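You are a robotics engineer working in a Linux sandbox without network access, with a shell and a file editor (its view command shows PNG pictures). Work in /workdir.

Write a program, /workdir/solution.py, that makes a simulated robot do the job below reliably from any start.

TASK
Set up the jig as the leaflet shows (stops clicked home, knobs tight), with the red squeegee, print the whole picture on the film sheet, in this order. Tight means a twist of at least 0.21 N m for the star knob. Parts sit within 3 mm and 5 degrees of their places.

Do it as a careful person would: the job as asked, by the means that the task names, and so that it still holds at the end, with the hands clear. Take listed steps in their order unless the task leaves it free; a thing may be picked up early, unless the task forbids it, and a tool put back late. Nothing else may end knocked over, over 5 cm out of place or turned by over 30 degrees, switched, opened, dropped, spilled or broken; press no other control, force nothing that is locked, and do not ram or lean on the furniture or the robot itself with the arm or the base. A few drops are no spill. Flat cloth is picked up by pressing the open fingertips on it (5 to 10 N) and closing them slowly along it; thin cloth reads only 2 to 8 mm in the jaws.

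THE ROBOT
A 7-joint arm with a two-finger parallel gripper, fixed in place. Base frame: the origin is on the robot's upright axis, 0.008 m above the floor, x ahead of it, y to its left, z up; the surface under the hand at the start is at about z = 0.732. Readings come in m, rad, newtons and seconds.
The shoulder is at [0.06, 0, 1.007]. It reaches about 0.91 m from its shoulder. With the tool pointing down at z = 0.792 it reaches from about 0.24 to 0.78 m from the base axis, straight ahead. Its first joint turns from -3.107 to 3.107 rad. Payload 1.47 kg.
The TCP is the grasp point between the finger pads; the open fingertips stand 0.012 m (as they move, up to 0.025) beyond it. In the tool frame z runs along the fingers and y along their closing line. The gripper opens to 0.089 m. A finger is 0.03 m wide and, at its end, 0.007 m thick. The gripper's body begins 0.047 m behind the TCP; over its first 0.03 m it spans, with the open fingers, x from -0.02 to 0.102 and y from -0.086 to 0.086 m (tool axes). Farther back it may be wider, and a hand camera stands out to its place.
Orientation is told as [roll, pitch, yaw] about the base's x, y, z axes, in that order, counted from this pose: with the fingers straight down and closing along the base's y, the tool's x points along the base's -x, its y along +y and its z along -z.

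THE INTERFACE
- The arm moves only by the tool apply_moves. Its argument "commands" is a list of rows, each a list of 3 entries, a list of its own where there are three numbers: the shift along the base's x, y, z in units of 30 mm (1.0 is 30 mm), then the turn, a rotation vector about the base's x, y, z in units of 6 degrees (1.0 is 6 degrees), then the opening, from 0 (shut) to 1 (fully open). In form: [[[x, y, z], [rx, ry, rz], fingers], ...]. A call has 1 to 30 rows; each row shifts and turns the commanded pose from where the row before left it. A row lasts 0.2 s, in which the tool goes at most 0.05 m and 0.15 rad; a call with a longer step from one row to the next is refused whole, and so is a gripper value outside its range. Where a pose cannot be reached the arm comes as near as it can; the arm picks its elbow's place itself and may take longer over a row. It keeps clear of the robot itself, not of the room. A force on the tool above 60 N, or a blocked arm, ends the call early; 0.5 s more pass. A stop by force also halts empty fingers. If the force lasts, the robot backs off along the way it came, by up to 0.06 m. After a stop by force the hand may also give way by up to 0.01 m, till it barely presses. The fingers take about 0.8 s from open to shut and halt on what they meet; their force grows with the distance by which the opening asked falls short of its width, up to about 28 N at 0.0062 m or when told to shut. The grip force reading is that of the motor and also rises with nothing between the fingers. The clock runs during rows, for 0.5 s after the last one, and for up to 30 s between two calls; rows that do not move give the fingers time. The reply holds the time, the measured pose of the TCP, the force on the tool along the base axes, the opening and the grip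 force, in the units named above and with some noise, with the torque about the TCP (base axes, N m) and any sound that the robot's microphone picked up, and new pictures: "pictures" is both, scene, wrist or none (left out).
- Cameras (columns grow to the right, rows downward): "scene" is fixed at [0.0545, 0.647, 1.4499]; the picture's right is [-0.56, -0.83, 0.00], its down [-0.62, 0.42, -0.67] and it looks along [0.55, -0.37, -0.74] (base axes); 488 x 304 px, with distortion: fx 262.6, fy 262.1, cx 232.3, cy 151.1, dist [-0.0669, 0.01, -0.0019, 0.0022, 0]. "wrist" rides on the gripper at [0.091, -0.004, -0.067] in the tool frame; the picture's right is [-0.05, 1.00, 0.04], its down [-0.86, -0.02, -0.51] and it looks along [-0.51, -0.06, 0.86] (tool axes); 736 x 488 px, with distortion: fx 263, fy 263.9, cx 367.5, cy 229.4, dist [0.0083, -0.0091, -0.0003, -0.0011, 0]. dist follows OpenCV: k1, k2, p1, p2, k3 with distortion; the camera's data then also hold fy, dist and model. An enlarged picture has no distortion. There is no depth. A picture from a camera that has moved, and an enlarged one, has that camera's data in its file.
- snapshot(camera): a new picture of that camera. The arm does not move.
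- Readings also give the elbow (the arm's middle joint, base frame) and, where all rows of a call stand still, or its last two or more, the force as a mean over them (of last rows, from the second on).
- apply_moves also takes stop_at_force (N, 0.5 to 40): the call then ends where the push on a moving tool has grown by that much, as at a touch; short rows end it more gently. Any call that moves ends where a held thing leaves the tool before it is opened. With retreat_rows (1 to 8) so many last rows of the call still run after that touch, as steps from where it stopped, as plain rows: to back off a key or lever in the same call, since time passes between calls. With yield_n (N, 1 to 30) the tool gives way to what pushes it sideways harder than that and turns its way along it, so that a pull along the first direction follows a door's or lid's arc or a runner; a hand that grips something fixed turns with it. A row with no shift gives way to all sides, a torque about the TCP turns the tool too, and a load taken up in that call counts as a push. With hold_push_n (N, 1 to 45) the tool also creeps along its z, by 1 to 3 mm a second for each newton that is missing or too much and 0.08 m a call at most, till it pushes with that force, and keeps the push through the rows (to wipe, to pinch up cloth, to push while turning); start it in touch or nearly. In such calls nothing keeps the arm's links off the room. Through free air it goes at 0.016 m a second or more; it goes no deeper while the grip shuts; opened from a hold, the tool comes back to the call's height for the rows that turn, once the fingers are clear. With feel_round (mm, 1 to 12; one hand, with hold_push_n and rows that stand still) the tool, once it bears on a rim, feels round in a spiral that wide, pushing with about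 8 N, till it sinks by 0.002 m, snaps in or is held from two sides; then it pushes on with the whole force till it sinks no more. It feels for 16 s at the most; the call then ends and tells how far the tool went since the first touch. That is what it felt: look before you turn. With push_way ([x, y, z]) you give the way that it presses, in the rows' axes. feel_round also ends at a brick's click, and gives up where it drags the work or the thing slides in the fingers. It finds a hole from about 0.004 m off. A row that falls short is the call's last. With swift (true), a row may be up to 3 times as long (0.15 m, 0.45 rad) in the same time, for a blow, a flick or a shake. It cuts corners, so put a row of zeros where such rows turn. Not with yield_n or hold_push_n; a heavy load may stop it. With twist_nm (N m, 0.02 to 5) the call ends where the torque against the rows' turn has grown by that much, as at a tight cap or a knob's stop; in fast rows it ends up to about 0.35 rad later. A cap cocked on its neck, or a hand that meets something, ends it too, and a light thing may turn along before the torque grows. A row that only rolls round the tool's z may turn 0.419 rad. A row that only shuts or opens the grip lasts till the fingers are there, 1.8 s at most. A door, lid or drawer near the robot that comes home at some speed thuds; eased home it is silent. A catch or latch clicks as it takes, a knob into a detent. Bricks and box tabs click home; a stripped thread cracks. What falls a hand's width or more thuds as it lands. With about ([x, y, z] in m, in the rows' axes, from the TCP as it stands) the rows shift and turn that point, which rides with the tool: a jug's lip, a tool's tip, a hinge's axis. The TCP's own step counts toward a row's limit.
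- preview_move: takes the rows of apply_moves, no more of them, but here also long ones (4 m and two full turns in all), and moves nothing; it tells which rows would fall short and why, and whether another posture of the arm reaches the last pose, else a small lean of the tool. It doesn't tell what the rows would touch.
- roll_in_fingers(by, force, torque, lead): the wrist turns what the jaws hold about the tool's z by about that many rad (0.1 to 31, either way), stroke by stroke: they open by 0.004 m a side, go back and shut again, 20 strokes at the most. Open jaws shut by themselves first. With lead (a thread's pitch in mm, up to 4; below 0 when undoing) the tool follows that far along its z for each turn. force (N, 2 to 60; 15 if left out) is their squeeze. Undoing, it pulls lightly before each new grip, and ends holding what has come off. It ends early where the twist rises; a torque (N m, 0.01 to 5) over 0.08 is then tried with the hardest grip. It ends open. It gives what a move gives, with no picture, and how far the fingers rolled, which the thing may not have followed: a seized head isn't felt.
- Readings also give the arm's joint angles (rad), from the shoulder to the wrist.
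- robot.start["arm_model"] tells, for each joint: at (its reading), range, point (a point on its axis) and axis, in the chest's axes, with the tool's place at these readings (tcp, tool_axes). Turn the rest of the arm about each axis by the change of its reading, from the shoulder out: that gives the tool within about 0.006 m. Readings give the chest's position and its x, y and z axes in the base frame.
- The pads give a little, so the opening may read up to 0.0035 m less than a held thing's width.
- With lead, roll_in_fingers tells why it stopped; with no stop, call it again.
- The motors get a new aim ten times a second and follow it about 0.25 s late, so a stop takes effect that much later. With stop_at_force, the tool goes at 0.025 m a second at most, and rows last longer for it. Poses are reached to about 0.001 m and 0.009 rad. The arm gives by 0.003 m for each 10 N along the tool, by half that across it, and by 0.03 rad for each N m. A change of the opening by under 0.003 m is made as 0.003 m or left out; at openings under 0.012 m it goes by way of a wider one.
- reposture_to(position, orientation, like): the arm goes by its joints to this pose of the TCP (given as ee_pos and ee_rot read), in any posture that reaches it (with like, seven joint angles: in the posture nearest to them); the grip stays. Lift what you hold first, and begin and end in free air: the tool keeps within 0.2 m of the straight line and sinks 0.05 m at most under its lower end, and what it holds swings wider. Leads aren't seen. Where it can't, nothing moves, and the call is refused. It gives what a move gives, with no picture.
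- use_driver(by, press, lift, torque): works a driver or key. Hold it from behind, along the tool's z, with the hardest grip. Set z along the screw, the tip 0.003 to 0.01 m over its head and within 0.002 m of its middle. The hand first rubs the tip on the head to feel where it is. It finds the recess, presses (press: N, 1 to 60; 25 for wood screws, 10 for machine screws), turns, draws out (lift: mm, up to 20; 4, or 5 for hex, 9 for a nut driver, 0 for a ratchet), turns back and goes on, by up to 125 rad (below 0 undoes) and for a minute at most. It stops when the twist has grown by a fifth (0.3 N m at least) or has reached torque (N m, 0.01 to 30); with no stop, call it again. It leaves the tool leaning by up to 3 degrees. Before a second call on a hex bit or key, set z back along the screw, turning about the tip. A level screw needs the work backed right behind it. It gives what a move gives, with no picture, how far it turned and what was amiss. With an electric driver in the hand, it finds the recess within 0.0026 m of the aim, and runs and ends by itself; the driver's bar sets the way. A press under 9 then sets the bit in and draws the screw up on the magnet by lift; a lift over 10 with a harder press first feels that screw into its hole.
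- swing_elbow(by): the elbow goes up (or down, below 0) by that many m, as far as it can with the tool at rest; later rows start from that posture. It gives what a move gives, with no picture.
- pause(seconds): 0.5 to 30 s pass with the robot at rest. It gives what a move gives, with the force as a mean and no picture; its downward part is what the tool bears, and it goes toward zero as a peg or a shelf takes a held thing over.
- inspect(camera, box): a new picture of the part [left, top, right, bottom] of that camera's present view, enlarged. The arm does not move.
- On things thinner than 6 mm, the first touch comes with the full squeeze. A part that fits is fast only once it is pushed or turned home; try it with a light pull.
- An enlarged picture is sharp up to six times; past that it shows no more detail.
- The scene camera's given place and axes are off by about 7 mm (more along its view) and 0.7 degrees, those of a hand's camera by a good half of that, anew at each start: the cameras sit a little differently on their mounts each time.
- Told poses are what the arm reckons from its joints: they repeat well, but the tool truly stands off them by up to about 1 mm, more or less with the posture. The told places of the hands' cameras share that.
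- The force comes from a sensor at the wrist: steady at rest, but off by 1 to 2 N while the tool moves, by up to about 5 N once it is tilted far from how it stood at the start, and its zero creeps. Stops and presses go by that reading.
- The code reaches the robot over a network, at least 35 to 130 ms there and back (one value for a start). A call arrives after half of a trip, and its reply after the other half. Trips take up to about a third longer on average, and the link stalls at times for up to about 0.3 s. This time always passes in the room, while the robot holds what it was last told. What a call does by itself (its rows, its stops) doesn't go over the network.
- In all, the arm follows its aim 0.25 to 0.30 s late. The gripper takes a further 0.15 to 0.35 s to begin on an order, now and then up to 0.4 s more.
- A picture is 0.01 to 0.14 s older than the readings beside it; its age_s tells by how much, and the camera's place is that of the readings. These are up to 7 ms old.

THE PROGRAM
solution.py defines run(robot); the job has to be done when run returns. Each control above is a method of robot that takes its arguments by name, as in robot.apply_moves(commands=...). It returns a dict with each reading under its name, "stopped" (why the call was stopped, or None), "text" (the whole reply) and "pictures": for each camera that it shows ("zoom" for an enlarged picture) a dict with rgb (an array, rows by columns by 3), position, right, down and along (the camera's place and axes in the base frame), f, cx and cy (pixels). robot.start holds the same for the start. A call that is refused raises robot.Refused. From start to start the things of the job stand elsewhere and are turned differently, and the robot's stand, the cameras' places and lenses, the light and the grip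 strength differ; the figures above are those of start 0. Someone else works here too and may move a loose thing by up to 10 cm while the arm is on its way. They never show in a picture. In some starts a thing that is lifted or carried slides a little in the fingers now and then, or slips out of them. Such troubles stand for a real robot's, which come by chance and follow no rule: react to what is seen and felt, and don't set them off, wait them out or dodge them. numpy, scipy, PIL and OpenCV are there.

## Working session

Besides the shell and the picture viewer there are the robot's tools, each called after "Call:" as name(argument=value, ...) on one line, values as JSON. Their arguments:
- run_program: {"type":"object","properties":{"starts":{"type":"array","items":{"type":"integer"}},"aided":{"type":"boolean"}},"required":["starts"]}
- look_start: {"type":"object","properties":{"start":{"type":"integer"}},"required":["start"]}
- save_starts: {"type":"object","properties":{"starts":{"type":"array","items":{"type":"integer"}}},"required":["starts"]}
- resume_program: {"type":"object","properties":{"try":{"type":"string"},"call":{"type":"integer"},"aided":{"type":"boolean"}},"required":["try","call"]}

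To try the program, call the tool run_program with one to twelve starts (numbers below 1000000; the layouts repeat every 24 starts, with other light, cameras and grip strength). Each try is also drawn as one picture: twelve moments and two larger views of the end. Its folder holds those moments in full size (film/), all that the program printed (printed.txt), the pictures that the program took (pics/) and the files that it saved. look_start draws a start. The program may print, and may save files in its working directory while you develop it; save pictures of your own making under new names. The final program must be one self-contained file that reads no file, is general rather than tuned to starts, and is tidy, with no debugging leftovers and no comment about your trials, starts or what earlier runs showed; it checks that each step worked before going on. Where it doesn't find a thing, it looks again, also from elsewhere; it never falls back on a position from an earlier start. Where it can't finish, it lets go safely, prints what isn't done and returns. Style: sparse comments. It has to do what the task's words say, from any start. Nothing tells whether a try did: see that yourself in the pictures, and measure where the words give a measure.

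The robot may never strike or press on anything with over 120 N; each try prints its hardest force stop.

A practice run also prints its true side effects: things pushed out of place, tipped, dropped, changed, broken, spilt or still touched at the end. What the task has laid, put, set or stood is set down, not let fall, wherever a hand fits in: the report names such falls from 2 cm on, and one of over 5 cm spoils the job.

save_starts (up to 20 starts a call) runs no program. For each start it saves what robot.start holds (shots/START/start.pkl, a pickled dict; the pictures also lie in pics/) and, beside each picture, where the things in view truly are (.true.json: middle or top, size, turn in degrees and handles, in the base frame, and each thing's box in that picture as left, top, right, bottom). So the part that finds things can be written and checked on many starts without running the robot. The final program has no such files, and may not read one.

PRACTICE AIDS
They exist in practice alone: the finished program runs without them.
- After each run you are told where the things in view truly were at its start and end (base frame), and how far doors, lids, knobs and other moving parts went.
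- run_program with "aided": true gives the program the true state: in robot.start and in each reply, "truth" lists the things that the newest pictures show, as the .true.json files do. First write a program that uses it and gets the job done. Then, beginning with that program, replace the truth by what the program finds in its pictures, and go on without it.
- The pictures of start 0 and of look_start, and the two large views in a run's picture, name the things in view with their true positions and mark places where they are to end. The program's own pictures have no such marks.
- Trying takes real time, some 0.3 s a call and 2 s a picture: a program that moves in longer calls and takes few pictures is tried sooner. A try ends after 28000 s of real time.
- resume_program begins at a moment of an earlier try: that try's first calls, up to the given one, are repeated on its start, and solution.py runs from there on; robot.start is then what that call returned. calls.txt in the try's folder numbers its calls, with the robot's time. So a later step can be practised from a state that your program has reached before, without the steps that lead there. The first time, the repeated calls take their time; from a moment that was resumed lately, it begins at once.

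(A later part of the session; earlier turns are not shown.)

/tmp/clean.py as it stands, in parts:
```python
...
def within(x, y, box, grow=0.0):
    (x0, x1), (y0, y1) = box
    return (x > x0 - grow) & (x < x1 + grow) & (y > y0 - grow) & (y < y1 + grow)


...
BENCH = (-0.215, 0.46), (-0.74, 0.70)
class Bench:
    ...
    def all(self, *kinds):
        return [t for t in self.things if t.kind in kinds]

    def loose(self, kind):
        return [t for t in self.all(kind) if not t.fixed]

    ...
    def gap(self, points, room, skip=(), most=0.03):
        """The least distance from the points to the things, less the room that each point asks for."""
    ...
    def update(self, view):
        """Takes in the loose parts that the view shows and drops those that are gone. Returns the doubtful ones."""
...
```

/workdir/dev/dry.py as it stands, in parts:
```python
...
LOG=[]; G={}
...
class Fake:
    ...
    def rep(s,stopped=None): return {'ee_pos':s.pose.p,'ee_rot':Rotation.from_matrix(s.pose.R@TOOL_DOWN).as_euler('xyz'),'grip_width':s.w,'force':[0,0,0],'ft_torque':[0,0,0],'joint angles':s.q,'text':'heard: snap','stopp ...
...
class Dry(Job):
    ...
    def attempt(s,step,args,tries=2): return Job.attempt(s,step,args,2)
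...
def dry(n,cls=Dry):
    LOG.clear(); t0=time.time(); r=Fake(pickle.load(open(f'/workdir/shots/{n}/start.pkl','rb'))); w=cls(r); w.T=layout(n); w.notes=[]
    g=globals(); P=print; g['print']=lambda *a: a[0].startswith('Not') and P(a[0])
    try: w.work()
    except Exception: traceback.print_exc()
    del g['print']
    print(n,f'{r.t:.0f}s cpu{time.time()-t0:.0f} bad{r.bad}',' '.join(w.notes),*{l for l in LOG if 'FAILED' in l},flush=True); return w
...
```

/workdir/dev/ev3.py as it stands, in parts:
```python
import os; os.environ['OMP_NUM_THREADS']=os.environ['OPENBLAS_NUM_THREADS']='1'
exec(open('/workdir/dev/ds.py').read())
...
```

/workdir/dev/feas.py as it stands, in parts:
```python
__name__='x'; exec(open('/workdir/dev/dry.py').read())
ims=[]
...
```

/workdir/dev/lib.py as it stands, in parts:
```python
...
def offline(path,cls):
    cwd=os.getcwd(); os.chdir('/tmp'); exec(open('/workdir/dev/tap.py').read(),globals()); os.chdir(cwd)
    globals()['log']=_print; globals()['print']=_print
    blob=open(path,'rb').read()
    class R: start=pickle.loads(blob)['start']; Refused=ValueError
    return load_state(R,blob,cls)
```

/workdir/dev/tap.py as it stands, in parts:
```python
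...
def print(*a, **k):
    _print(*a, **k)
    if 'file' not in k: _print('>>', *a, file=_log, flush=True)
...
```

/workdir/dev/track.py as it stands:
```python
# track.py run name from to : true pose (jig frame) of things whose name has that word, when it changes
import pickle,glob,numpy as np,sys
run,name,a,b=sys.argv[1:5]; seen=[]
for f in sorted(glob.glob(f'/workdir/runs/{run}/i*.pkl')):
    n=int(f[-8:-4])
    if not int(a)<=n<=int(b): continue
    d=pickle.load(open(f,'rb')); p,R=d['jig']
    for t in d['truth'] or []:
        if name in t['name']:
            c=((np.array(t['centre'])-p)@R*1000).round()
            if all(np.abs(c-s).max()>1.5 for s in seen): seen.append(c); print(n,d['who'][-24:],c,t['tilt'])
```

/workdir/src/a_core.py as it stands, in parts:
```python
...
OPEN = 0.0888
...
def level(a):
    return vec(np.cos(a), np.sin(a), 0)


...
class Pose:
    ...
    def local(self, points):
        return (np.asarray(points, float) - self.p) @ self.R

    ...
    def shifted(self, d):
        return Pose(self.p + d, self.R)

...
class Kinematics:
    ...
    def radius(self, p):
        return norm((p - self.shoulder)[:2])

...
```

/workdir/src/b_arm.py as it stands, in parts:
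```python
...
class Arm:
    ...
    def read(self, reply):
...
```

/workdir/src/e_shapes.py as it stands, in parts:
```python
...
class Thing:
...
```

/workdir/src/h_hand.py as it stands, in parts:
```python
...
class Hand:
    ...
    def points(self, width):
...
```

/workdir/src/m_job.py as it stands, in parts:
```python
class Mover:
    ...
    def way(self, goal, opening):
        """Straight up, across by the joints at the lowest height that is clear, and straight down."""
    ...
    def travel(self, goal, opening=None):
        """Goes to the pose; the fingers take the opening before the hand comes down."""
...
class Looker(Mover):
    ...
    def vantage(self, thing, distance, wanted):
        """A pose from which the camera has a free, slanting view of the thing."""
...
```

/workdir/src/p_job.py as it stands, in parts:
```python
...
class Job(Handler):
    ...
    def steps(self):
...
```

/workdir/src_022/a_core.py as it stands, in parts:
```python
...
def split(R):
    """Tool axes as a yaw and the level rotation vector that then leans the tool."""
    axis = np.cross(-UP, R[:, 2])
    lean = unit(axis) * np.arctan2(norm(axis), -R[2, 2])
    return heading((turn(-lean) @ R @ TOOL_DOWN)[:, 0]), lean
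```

Call:
resume_program(try="058_start241", call=320, aided=true)

```text
start 241: the program ran to its end; ended at 725 s after 61 calls; force stops 0; side effects: none; picture: runs/059_start241/film.png
truly, at the start (base frame, m): teal printing screen middle [0.556, 0.544, 0.762], turned -3.0 degrees; brass spacer middle [0.552, -0.195, 0.763], turned -121.0 degrees; brass spacer middle [0.482, -0.368, 0.763], turned -81.0 degrees; brass spacer middle [0.685, -0.064, 0.763], turned 177.0 degrees; brass spacer middle [0.52, -0.097, 0.763], turned 80.0 degrees; clamp bar middle [0.782, -0.122, 0.754], turned -176.0 degrees; clamp bar middle [0.681, -0.347, 0.754], turned 75.0 degrees; register stop middle [0.447, -0.116, 0.758], turned -34.0 degrees; register stop middle [0.63, -0.118, 0.758], turned 166.0 degrees; register stop middle [0.589, -0.128, 0.758], turned 38.0 degrees; star knob middle [0.626, -0.406, 0.763], turned 105.0 degrees; star knob middle [0.454, -0.181, 0.763], turned -128.0 degrees; star knob middle [0.614, -0.192, 0.763], turned 169.0 degrees; star knob middle [0.679, -0.154, 0.763], turned -23.0 degrees; red squeegee middle [0.734, -0.168, 0.807], turned -88.0 degrees; film sheet middle [0.569, 0.126, 0.768], its own corners [[0.456, 0.206, 0.768], [0.463, 0.036, 0.768], [0.683, 0.045, 0.768], [0.676, 0.215, 0.768]], 100% lying open
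truly, at the end (base frame, m): teal printing screen middle [0.578, 0.127, 0.782], turned -88.0 degrees; brass spacer middle [0.668, 0.003, 0.781], turned -179.0 degrees; clamp bar middle [0.583, -0.001, 0.799], turned 92.0 degrees; clamp bar middle [0.573, 0.253, 0.799], turned 92.0 degrees; register stop middle [0.728, 0.192, 0.778], turned 116.0 degrees; register stop middle [0.733, 0.072, 0.778], turned 153.0 degrees; star knob middle [0.626, -0.406, 0.763], turned 105.0 degrees; star knob middle [0.454, -0.181, 0.763], turned -128.0 degrees; star knob middle [0.614, -0.192, 0.763], turned 169.0 degrees; star knob middle [0.679, -0.154, 0.763], turned -23.0 degrees; red squeegee middle [0.734, -0.168, 0.807], turned -88.0 degrees; film sheet middle [0.569, 0.126, 0.768], its own corners [[0.456, 0.206, 0.768], [0.463, 0.036, 0.768], [0.683, 0.045, 0.768], [0.676, 0.215, 0.768]], 100% lying open
None
```

```bash
cd /workdir; grep "nudge/p[ru]\|FAILED" runs/059_start241/log.txt | cut -c1-200; python3 dev/track.py 059_start241 bar 0 999; cat dev/dry.py
```

```text
328 611s mount/put_bar/make_room/nudge/press/through  command=14 stop_at=4 p [ 214.4 -230.9   17.1] r [0.0, 0.145, -3.1] F [-0.4 -0.1  1.1] T [0.02 0.02 0.01] w0.0 g22.8 q [-0.1  1.2  0.   0.8  0.   1
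329 616s mount/put_bar/make_room/nudge/push/through  command=22 hold_pu=5 push_wa=[0, 0, -1] p [ 208.7 -171.3   17. ] r [0.006, 0.147, -3.098] F [-0.2 -3.2  6.1] T [-0.07  0.09  0.03] w0.0 g22.7 q [-0
323 t/put_bar/find/look_down [ 214. -328.  -14.] 0
323 t/put_bar/find/look_down [  0. 127.  31.] 0
334 rch/views_from/look_down [ 213. -281.  -14.] 0
363 t/put_bar/find/look_down [ -70. -375.  -14.] 0
374 t/put_bar/carry/has_slid [  -1. -127.   71.] 1
381 mount/sits/fit_at [   0. -127.   31.] 0
exec(open('/workdir/dev/lib.py').read())
import time, traceback
LOG=[]; G={}
def log(*a): LOG.append(' '.join(map(str,a)))
jig_truth=off_truth=way_truth=snap=save_state=lambda *a:''
class Fake:
    Refused=KeyError
    def __init__(s,start): s.start=start; s.kin=Kinematics(start); s.pose=Pose(start['ee_pos'],Rotation.from_euler('xyz',start['ee_rot']).as_matrix()@TOOL_DOWN); s.q=np.array(start['joint angles']); s.t=0; s.block=0; s.w=OPEN; s.bad=0
    def rep(s,stopped=None): return {'ee_pos':s.pose.p,'ee_rot':Rotation.from_matrix(s.pose.R@TOOL_DOWN).as_euler('xyz'),'grip_width':s.w,'force':[0,0,0],'ft_torque':[0,0,0],'joint angles':s.q,'text':'heard: snap','stopped':stopped}
    def apply_moves(s,commands,**o):
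        for d,r,g in commands:
            assert norm(d)*.03<=.05 and norm(np.radians(r)*6)<=.42
            s.pose=Pose(s.pose.p+np.array(d)*.03,turn(np.radians(r)*6)@s.pose.R); s.w=max(g*OPEN,s.block)
        q=s.kin.solve(s.pose,0.0,s.q); s.t+=.2*len(commands)+.6
        if q is not None and norm(turn_of(s.kin.forward(q)[0].R@s.pose.R.T))<.01: s.q=q
        else: s.bad+=1
        return s.rep()
    def reposture_to(s,position,orientation,like):
        s.t+=.75+1.11*abs(s.q-like).max(); s.q=np.array(like); s.pose=s.kin.forward(s.q)[0]; return s.rep()
    def roll_in_fingers(s,**o): return s.rep('the torque asked')
def layout(n):
    T=[]
    for f in glob.glob(f'/workdir/shots/{n}/pics/*.true.json'):
        d=json.load(open(f)); d=d if isinstance(d,list) else d.get('things',d)
        T+=[t for t in d if not any(norm(np.array(t['centre'])-u['centre'])<.002 for u in T)]
    return T
class Dry(Job):
    def survey(s):
        T=s.T; J=s.jig=true_jig(T); s.table=J.p[2]-PLATE_HEIGHT; B=s.bench=Bench(J,s.kin.shoulder); B.update=lambda v:None; B.find_squeegee=lambda v:None
        for t in T:
            k=t['name'].split()[-1]; y=np.radians(t.get('yaw',0)); c=t['centre']
            if k in PIECES and k!='leaflet':
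                h={'stop':.008,'spacer':.0135,'knob':.013,'bar':.0045,'screen':.0125,'squeegee':.057}[k]
                B.things.append(Thing(k,Pose([c[0],c[1],s.table+h],rz(y)@ON_SIDE if k=='stop' else rz(y+np.pi/2))))
                if k=='squeegee': B.things.append(Thing('holder',B.things[-1].pose.raised(-.057)))
        B.find_leaflet(View(s.robot.start['pictures']['scene'])); s.notes.append(str((B.top.local(B.all('leaflet')[0].pose.p)[:2]).round(2)) if B.all('leaflet') else 'noleaf')
        for k,n in PARTS.items():
            while len(B.all(k))<n:
                o=B.all(k)[0]; t=Thing(k,o.pose); t.pose=Pose(s.free_spots(t)[0]+(o.pose.p[2]-s.table)*UP,o.pose.R); B.things.append(t)
        B.all('screen')[0].way_known=True; s.prepare()
    def prepare(s): pass
    def attempt(s,step,args,tries=2): return Job.attempt(s,step,args,2)
    def look(s): return None
    def zoom(s,*a): return None
    def fit(s,t,*a,**k): return Thing(t.kind,t.pose),1,None
    def recheck(s,t): return t,None
    def sits(s,k,h):
        s.hover(h.p+.22*UP); t=[t for t in s.bench.all(k) if norm(t.pose.p-h.p)<.01]
        if t: t[0].fixed=True; return t[0]
    def find_hole(s,stop,v):
        if not stop.lying: return
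        try: T=s.vantage(stop, lambda way: abs(way @ stop.pose.R[:, 2]) > 0.47)
        except Failed: return
        s.travel(T,OPEN); stop.way_known=True
    def take(s,t,g):
        s.robot.block=g.width; log('take',t.kind,round(g.cost,2)); s.notes.append(t.kind[:2]+(f'{g.cost:.1f}' if g.cost else '')); Job.take(s,t,g)
    def release(s,*a): t=Job.release(s,*a); s.robot.block=0; return t
    def press(s,*a): Job.press(s,*a); return 0
    def make_room(s,t,*a): s.notes.append('MR'); return Job.make_room(s,t,*a)
    def slip_on(s,tool,*a): s.arm.move(tool)
    def stroke(s,p): Job.stroke(s,p); return True
    def bare_share(s): s.hover(s.jig([0,0,.26])); return 1-.2*s.strokes
Arm.height_over=lambda s,p:0
def dry(n,cls=Dry):
    LOG.clear(); t0=time.time(); r=Fake(pickle.load(open(f'/workdir/shots/{n}/start.pkl','rb'))); w=cls(r); w.T=layout(n); w.notes=[]
    g=globals(); P=print; g['print']=lambda *a: a[0].startswith('Not') and P(a[0])
    try: w.work()
    except Exception: traceback.print_exc()
    del g['print']
    print(n,f'{r.t:.0f}s cpu{time.time()-t0:.0f} bad{r.bad}',' '.join(w.notes),*{l for l in LOG if 'FAILED' in l},flush=True); return w
if __name__=='__main__':
    for n in sys.argv[1:]: dry(n)
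```

```bash
cd /workdir && cat > dev/mc.py <<'EOF'
# mc.py first last : a part moved by 3..10 cm; does the planner find a way to its place?
import os; os.environ['OMP_NUM_THREADS']=os.environ['OPENBLAS_NUM_THREADS']='1'
_n=__name__; __name__='x'; exec(open('/workdir/dev/dry.py').read()); __name__=_n
import multiprocessing,io,contextlib
class M(Dry):
    def refit(s,t): return None
    def search(s,*a): return False
    def find_hole(s,t,v):
        if t.lying:
            try: T=s.vantage(t,.22,lambda way: abs(way@t.pose.R[:,2])>.47)
            except Failed: return
            s.travel(T,OPEN)
        t.way_known=True
    def poke(s,p,shifts=(),skip=()):
        T=Job.poke(s,p,shifts,skip); s.last=shifts; return T
    def nudge(s,t):
        Job.nudge(s,t); s.notes.append(f'N{len(s.last)}'); n=Thing(t.kind,t.pose.shifted(.8*s.last[-1])); n.way_known=t.kind=='screen'; s.bench.things.append(n)
        if t is s.target: s.target=n
RUNS={}
for r in sorted(glob.glob('/workdir/runs/05[078]_*'))+sorted(glob.glob('/workdir/runs/046_*')):
    if os.path.exists(r+'/s12.state') and not r.endswith('245'): RUNS.setdefault(int(r.split('start')[1])%24,r)
def case(seed):
    g=np.random.default_rng(seed); lay=g.choice(sorted(RUNS)); K=g.choice([1,1,4,5,5,9,9,12,12]); kind={1:'stop',4:'screen',5:'spacer',9:'bar',12:'knob'}[K]
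    with contextlib.redirect_stdout(io.StringIO()): w=offline(f'{RUNS[lay]}/s{K}.state',M)
    globals().update(log=lambda *a: LOG.append(' '.join(map(str,a))),**{k:lambda *a:'' for k in('jig_truth','off_truth','way_truth','snap','save_state')}); LOG.clear()
    r=w.robot=w.arm.robot=Fake(w.robot.start); w.arm.read(r.rep()); w.arm.aim=w.arm.pose; w.arm.opening=OPEN; w.notes=[]; B=w.bench; B.update=lambda v:None
    L=B.loose(kind); t=w.target=L[g.integers(len(L))]; B.loose=lambda k:[w.target]; t.way_known=kind=='screen'
    for _ in range(200):
        p=t.pose.shifted(g.uniform(.03,.1)*level(g.uniform(0,7))); P=p(t.points())
        if B.gap(P,np.zeros(len(P)),[t])>.004 and within(*B.top.local(P).T[:2],BENCH,-.01).all(): t.pose=p; break
    name,step,args=next(x for k,x in enumerate(w.steps()) if k==K); a=args()
    if K in(1,12): step,a=w.mount,(kind,a[0],w.put_round)
    return w,step,a,f'{seed} lay{lay} {kind} {(w.jig.local(t.pose.p)[:2]*1000).round()} r{w.kin.radius(t.pose.p):.2f}'
def one(seed):
    t0=time.time(); w,step,a,label=case(seed)
    try: why=Job.attempt(w,step,a,4)
    except Exception: why=traceback.format_exc()[-300:]
    return f'{"BAD" if why else "ok"} {label} {time.time()-t0:.0f}s {" ".join(w.notes)} {why or ""}'
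if __name__=='__main__' and sys.argv[0].endswith('mc.py'):
    S=list(map(int,sys.argv[1:])); S=range(*S) if len(S)==2 else S
    with multiprocessing.Pool(2) as P:
        for x in P.imap_unordered(one,S): print(x,flush=True)
EOF
timeout 560 python3 dev/mc.py 0 400 > /tmp/mc.txt 2>&1; wc -l < /tmp/mc.txt; grep -c MR /tmp/mc.txt; grep -v "^ok" /tmp/mc.txt | cut -c1-170 | head -20; grep "^ok.* N[12]" /tmp/mc.txt | cut -c1-120 | head
```

```text
573
23
BAD 7 lay22 bar [  -5. -506.] r0.69 0s  ^^^^^^^
  File "/workdir/src/m_job.py", line 71, in travel
    arm.lift_elbow()
    ~~~~~~~~~~~~~~^^
  File "/workdir/src/b_arm.py", line 79, in lift_elbow
    self.read(self.robot.swing_elbow(by=0.3))
              ^^^^^^^^^^^^^^^^^^^^^^
AttributeError: 'Fake' object has no attribute 'swing_elbow'

BAD 15 lay22 bar [  14. -489.] r0.70 0s  ^^^^^^^
  File "/workdir/src/m_job.py", line 71, in travel
    arm.lift_elbow()
    ~~~~~~~~~~~~~~^^
  File "/workdir/src/b_arm.py", line 79, in lift_elbow
    self.read(self.robot.swing_elbow(by=0.3))
              ^^^^^^^^^^^^^^^^^^^^^^
AttributeError: 'Fake' object has no attribute 'swing_elbow'

BAD 23 lay1 bar [ 223. -228.] r0.75 0s  ^^^^^^^
  File "/workdir/src/m_job.py", line 71, in travel
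```

```bash
cd /workdir && ls && ls src && wc -l src/* && grep -n "swing_elbow" dev/dry.py; ls runs 2>/dev/null | tail -5; pgrep -af mc.py
```

```text
__pycache__
clean_039.py
dev
pics
runs
s0.state
shots
solution.py
src
src_022
src_027
src_036
src_038
src_045
src_049
src_057
src_058
start0
v
a_core.py
b_arm.py
c_view.py
d_jig.py
e_shapes.py
f_see.py
g_bench.py
h_hand.py
i_grip.py
k_eye.py
m_job.py
n_handle.py
p_job.py
   166 src/a_core.py
   100 src/b_arm.py
   152 src/c_view.py
    96 src/d_jig.py
   136 src/e_shapes.py
   206 src/f_see.py
   245 src/g_bench.py
    58 src/h_hand.py
   114 src/i_grip.py
    24 src/k_eye.py
   371 src/m_job.py
   241 src/n_handle.py
   269 src/p_job.py
  2178 total
058_start258
058_start259
058_start261
058_start262
059_start241
```

```bash
cd /workdir && cat dev/dry.py dev/mc.py dev/final.py dev/full.py dev/build.sh dev/f.sh
```

```text
exec(open('/workdir/dev/lib.py').read())
import time, traceback
LOG=[]; G={}
def log(*a): LOG.append(' '.join(map(str,a)))
jig_truth=off_truth=way_truth=snap=save_state=lambda *a:''
class Fake:
    Refused=KeyError
    def __init__(s,start): s.start=start; s.kin=Kinematics(start); s.pose=Pose(start['ee_pos'],Rotation.from_euler('xyz',start['ee_rot']).as_matrix()@TOOL_DOWN); s.q=np.array(start['joint angles']); s.t=0; s.block=0; s.w=OPEN; s.bad=0
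    def rep(s,stopped=None): return {'ee_pos':s.pose.p,'ee_rot':Rotation.from_matrix(s.pose.R@TOOL_DOWN).as_euler('xyz'),'grip_width':s.w,'force':[0,0,0],'ft_torque':[0,0,0],'joint angles':s.q,'text':'heard: snap','stopped':stopped}
    def apply_moves(s,commands,**o):
        for d,r,g in commands:
            assert norm(d)*.03<=.05 and norm(np.radians(r)*6)<=.42
            s.pose=Pose(s.pose.p+np.array(d)*.03,turn(np.radians(r)*6)@s.pose.R); s.w=max(g*OPEN,s.block)
        q=s.kin.solve(s.pose,0.0,s.q); s.t+=.2*len(commands)+.6
        if q is not None and norm(turn_of(s.kin.forward(q)[0].R@s.pose.R.T))<.01: s.q=q
        else: s.bad+=1
        return s.rep()
    def reposture_to(s,position,orientation,like):
        s.t+=.75+1.11*abs(s.q-like).max(); s.q=np.array(like); s.pose=s.kin.forward(s.q)[0]; return s.rep()
    def roll_in_fingers(s,**o): return s.rep('the torque asked')
def layout(n):
    T=[]
    for f in glob.glob(f'/workdir/shots/{n}/pics/*.true.json'):
        d=json.load(open(f)); d=d if isinstance(d,list) else d.get('things',d)
        T+=[t for t in d if not any(norm(np.array(t['centre'])-u['centre'])<.002 for u in T)]
    return T
class Dry(Job):
    def survey(s):
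        T=s.T; J=s.jig=true_jig(T); s.table=J.p[2]-PLATE_HEIGHT; B=s.bench=Bench(J,s.kin.shoulder); B.update=lambda v:None; B.find_squeegee=lambda v:None
        for t in T:
            k=t['name'].split()[-1]; y=np.radians(t.get('yaw',0)); c=t['centre']
            if k in PIECES and k!='leaflet':
                h={'stop':.008,'spacer':.0135,'knob':.013,'bar':.0045,'screen':.0125,'squeegee':.057}[k]
                B.things.append(Thing(k,Pose([c[0],c[1],s.table+h],rz(y)@ON_SIDE if k=='stop' else rz(y+np.pi/2))))
                if k=='squeegee': B.things.append(Thing('holder',B.things[-1].pose.raised(-.057)))
        B.find_leaflet(View(s.robot.start['pictures']['scene'])); s.notes.append(str((B.top.local(B.all('leaflet')[0].pose.p)[:2]).round(2)) if B.all('leaflet') else 'noleaf')
        for k,n in PARTS.items():
            while len(B.all(k))<n:
                o=B.all(k)[0]; t=Thing(k,o.pose); t.pose=Pose(s.free_spots(t)[0]+(o.pose.p[2]-s.table)*UP,o.pose.R); B.things.append(t)
        B.all('screen')[0].way_known=True; s.prepare()
    def prepare(s): pass
    def attempt(s,step,args,tries=2): return Job.attempt(s,step,args,2)
    def look(s): return None
    def zoom(s,*a): return None
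    def fit(s,t,*a,**k): return Thing(t.kind,t.pose),1,None
    def recheck(s,t): return t,None
    def sits(s,k,h):
        s.hover(h.p+.22*UP); t=[t for t in s.bench.all(k) if norm(t.pose.p-h.p)<.01]
        if t: t[0].fixed=True; return t[0]
    def find_hole(s,stop,v):
        if not stop.lying: return
        try: T=s.vantage(stop, lambda way: abs(way @ stop.pose.R[:, 2]) > 0.47)
        except Failed: return
        s.travel(T,OPEN); stop.way_known=True
    def take(s,t,g):
        s.robot.block=g.width; log('take',t.kind,round(g.cost,2)); s.notes.append(t.kind[:2]+(f'{g.cost:.1f}' if g.cost else '')); Job.take(s,t,g)
    def release(s,*a): t=Job.release(s,*a); s.robot.block=0; return t
    def press(s,*a): Job.press(s,*a); return 0
    def make_room(s,t,*a): s.notes.append('MR'); return Job.make_room(s,t,*a)
    def slip_on(s,tool,*a): s.arm.move(tool)
    def stroke(s,p): Job.stroke(s,p); return True
    def bare_share(s): s.hover(s.jig([0,0,.26])); return 1-.2*s.strokes
Arm.height_over=lambda s,p:0
def dry(n,cls=Dry):
    LOG.clear(); t0=time.time(); r=Fake(pickle.load(open(f'/workdir/shots/{n}/start.pkl','rb'))); w=cls(r); w.T=layout(n); w.notes=[]
    g=globals(); P=print; g['print']=lambda *a: a[0].startswith('Not') and P(a[0])
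    try: w.work()
    except Exception: traceback.print_exc()
    del g['print']
    print(n,f'{r.t:.0f}s cpu{time.time()-t0:.0f} bad{r.bad}',' '.join(w.notes),*{l for l in LOG if 'FAILED' in l},flush=True); return w
if __name__=='__main__':
    for n in sys.argv[1:]: dry(n)
# mc.py first last : a part moved by 3..10 cm; does the planner find a way to its place?
import os; os.environ['OMP_NUM_THREADS']=os.environ['OPENBLAS_NUM_THREADS']='1'
_n=__name__; __name__='x'; exec(open('/workdir/dev/dry.py').read()); __name__=_n
import multiprocessing,io,contextlib
class M(Dry):
    def refit(s,t): return None
    def search(s,*a): return False
    def find_hole(s,t,v):
        if t.lying:
            try: T=s.vantage(t,.22,lambda way: abs(way@t.pose.R[:,2])>.47)
            except Failed: return
            s.travel(T,OPEN)
        t.way_known=True
    def poke(s,p,shifts=(),skip=()):
        T=Job.poke(s,p,shifts,skip); s.last=shifts; return T
    def nudge(s,t):
        Job.nudge(s,t); s.notes.append(f'N{len(s.last)}'); n=Thing(t.kind,t.pose.shifted(.8*s.last[-1])); n.way_known=t.kind=='screen'; s.bench.things.append(n)
        if t is s.target: s.target=n
RUNS={}
for r in sorted(glob.glob('/workdir/runs/05[078]_*'))+sorted(glob.glob('/workdir/runs/046_*')):
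    if os.path.exists(r+'/s12.state') and not r.endswith('245'): RUNS.setdefault(int(r.split('start')[1])%24,r)
def case(seed):
    g=np.random.default_rng(seed); lay=g.choice(sorted(RUNS)); K=g.choice([1,1,4,5,5,9,9,12,12]); kind={1:'stop',4:'screen',5:'spacer',9:'bar',12:'knob'}[K]
    with contextlib.redirect_stdout(io.StringIO()): w=offline(f'{RUNS[lay]}/s{K}.state',M)
    globals().update(log=lambda *a: LOG.append(' '.join(map(str,a))),**{k:lambda *a:'' for k in('jig_truth','off_truth','way_truth','snap','save_state')}); LOG.clear()
    r=w.robot=w.arm.robot=Fake(w.robot.start); w.arm.read(r.rep()); w.arm.aim=w.arm.pose; w.arm.opening=OPEN; w.notes=[]; B=w.bench; B.update=lambda v:None
    L=B.loose(kind); t=w.target=L[g.integers(len(L))]; B.loose=lambda k:[w.target]; t.way_known=kind=='screen'
    for _ in range(200):
        p=t.pose.shifted(g.uniform(.03,.1)*level(g.uniform(0,7))); P=p(t.points())
        if B.gap(P,np.zeros(len(P)),[t])>.004 and within(*B.top.local(P).T[:2],BENCH,-.01).all(): t.pose=p; break
    name,step,args=next(x for k,x in enumerate(w.steps()) if k==K); a=args()
    if K in(1,12): step,a=w.mount,(kind,a[0],w.put_round)
    return w,step,a,f'{seed} lay{lay} {kind} {(w.jig.local(t.pose.p)[:2]*1000).round()} r{w.kin.radius(t.pose.p):.2f}'
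def one(seed):
    t0=time.time(); w,step,a,label=case(seed)
    try: why=Job.attempt(w,step,a,4)
    except Exception: why=traceback.format_exc()[-300:]
    return f'{"BAD" if why else "ok"} {label} {time.time()-t0:.0f}s {" ".join(w.notes)} {why or ""}'
if __name__=='__main__' and sys.argv[0].endswith('mc.py'):
    S=list(map(int,sys.argv[1:])); S=range(*S) if len(S)==2 else S
    with multiprocessing.Pool(2) as P:
        for x in P.imap_unordered(one,S): print(x,flush=True)
import glob,re,ast,sys
out=[]
for f in sorted(glob.glob('/workdir/src/*.py')):
    lines=[l for l in open(f).read().rstrip('\n').split('\n') if not re.match(r"\s*(log\(|snap\(self\)|if k < G\.get)",l)]
    out.append('\n'.join(lines))
src='\n\n\n'.join(out)+'\n\n\ndef run(robot):\n    Job(robot).work()\n'
tree=ast.parse(src)
import builtins
defined=set(dir(builtins))
for n in ast.walk(tree):
    if isinstance(n,(ast.FunctionDef,ast.ClassDef)): defined.add(n.name)
    elif isinstance(n,ast.Name) and isinstance(n.ctx,ast.Store): defined.add(n.id)
    elif isinstance(n,ast.arg): defined.add(n.arg)
    elif isinstance(n,ast.alias): defined.add((n.asname or n.name).split('.')[0])
    elif isinstance(n,ast.ExceptHandler) and n.name: defined.add(n.name)
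used={n.id for n in ast.walk(tree) if isinstance(n,ast.Name) and isinstance(n.ctx,ast.Load)}|{n.attr for n in ast.walk(tree) if isinstance(n,ast.Attribute) and isinstance(n.ctx,ast.Load)}
print('undefined',{n.id for n in ast.walk(tree) if isinstance(n,ast.Name)}-defined)
print('unused',sorted(defined-set(dir(builtins))-used-{'run','_','__init__','__call__','__mul__'}))
print('lines',src.count('\n'),'longest',max(map(len,src.split('\n'))))
open(sys.argv[1] if len(sys.argv)>1 else '/workdir/solution.py','w').write(src)
Work = Job
def run(robot):
    G['job'] = w = Job(Tap(robot))
    try: w.work()
    except Exception: log(traceback.format_exc()); print('CRASH', traceback.format_exc()[-300:])
#!/bin/bash
# build.sh [extra file]: debug build
cd /workdir
(for f in src/*.py; do cat $f; echo; echo; done; cat dev/dbg.py dev/tap.py $@) > solution.py
python3 -m py_compile solution.py
#!/bin/bash
# f.sh runno: failures in brief
for d in /workdir/runs/$1_start${2:-*}; do echo "== ${d##*/}"; awk '/^[0-9]+ /{n=$1} /^STEP/{s=$3 $4} /^(FAILED|INJECTED|located|Trace|CRASH)/{ $1=($1=="FAILED"?"":$1); if ($0!~/\(injected\)/) print n, s ":" $0}' $d/log.txt | sed -E 's/ (mount|fit_stop|fit_knob|print_picture) / /; s/the arm did not arrive .*left the tool.*/SLIP/; s/TRUE-off jig//; s/INJECTED.*/INJ/' | cut -c1-110 | awk '{k=$0; sub(/^[0-9]+ /,"",k); if (k==p) {c++} else { if (c) printf " (+%d)", c; printf "%s%s", (NR>1?" | ":""), $0; c=0}; p=k} END{if (c) printf " (+%d)", c; print ""}'; done
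```

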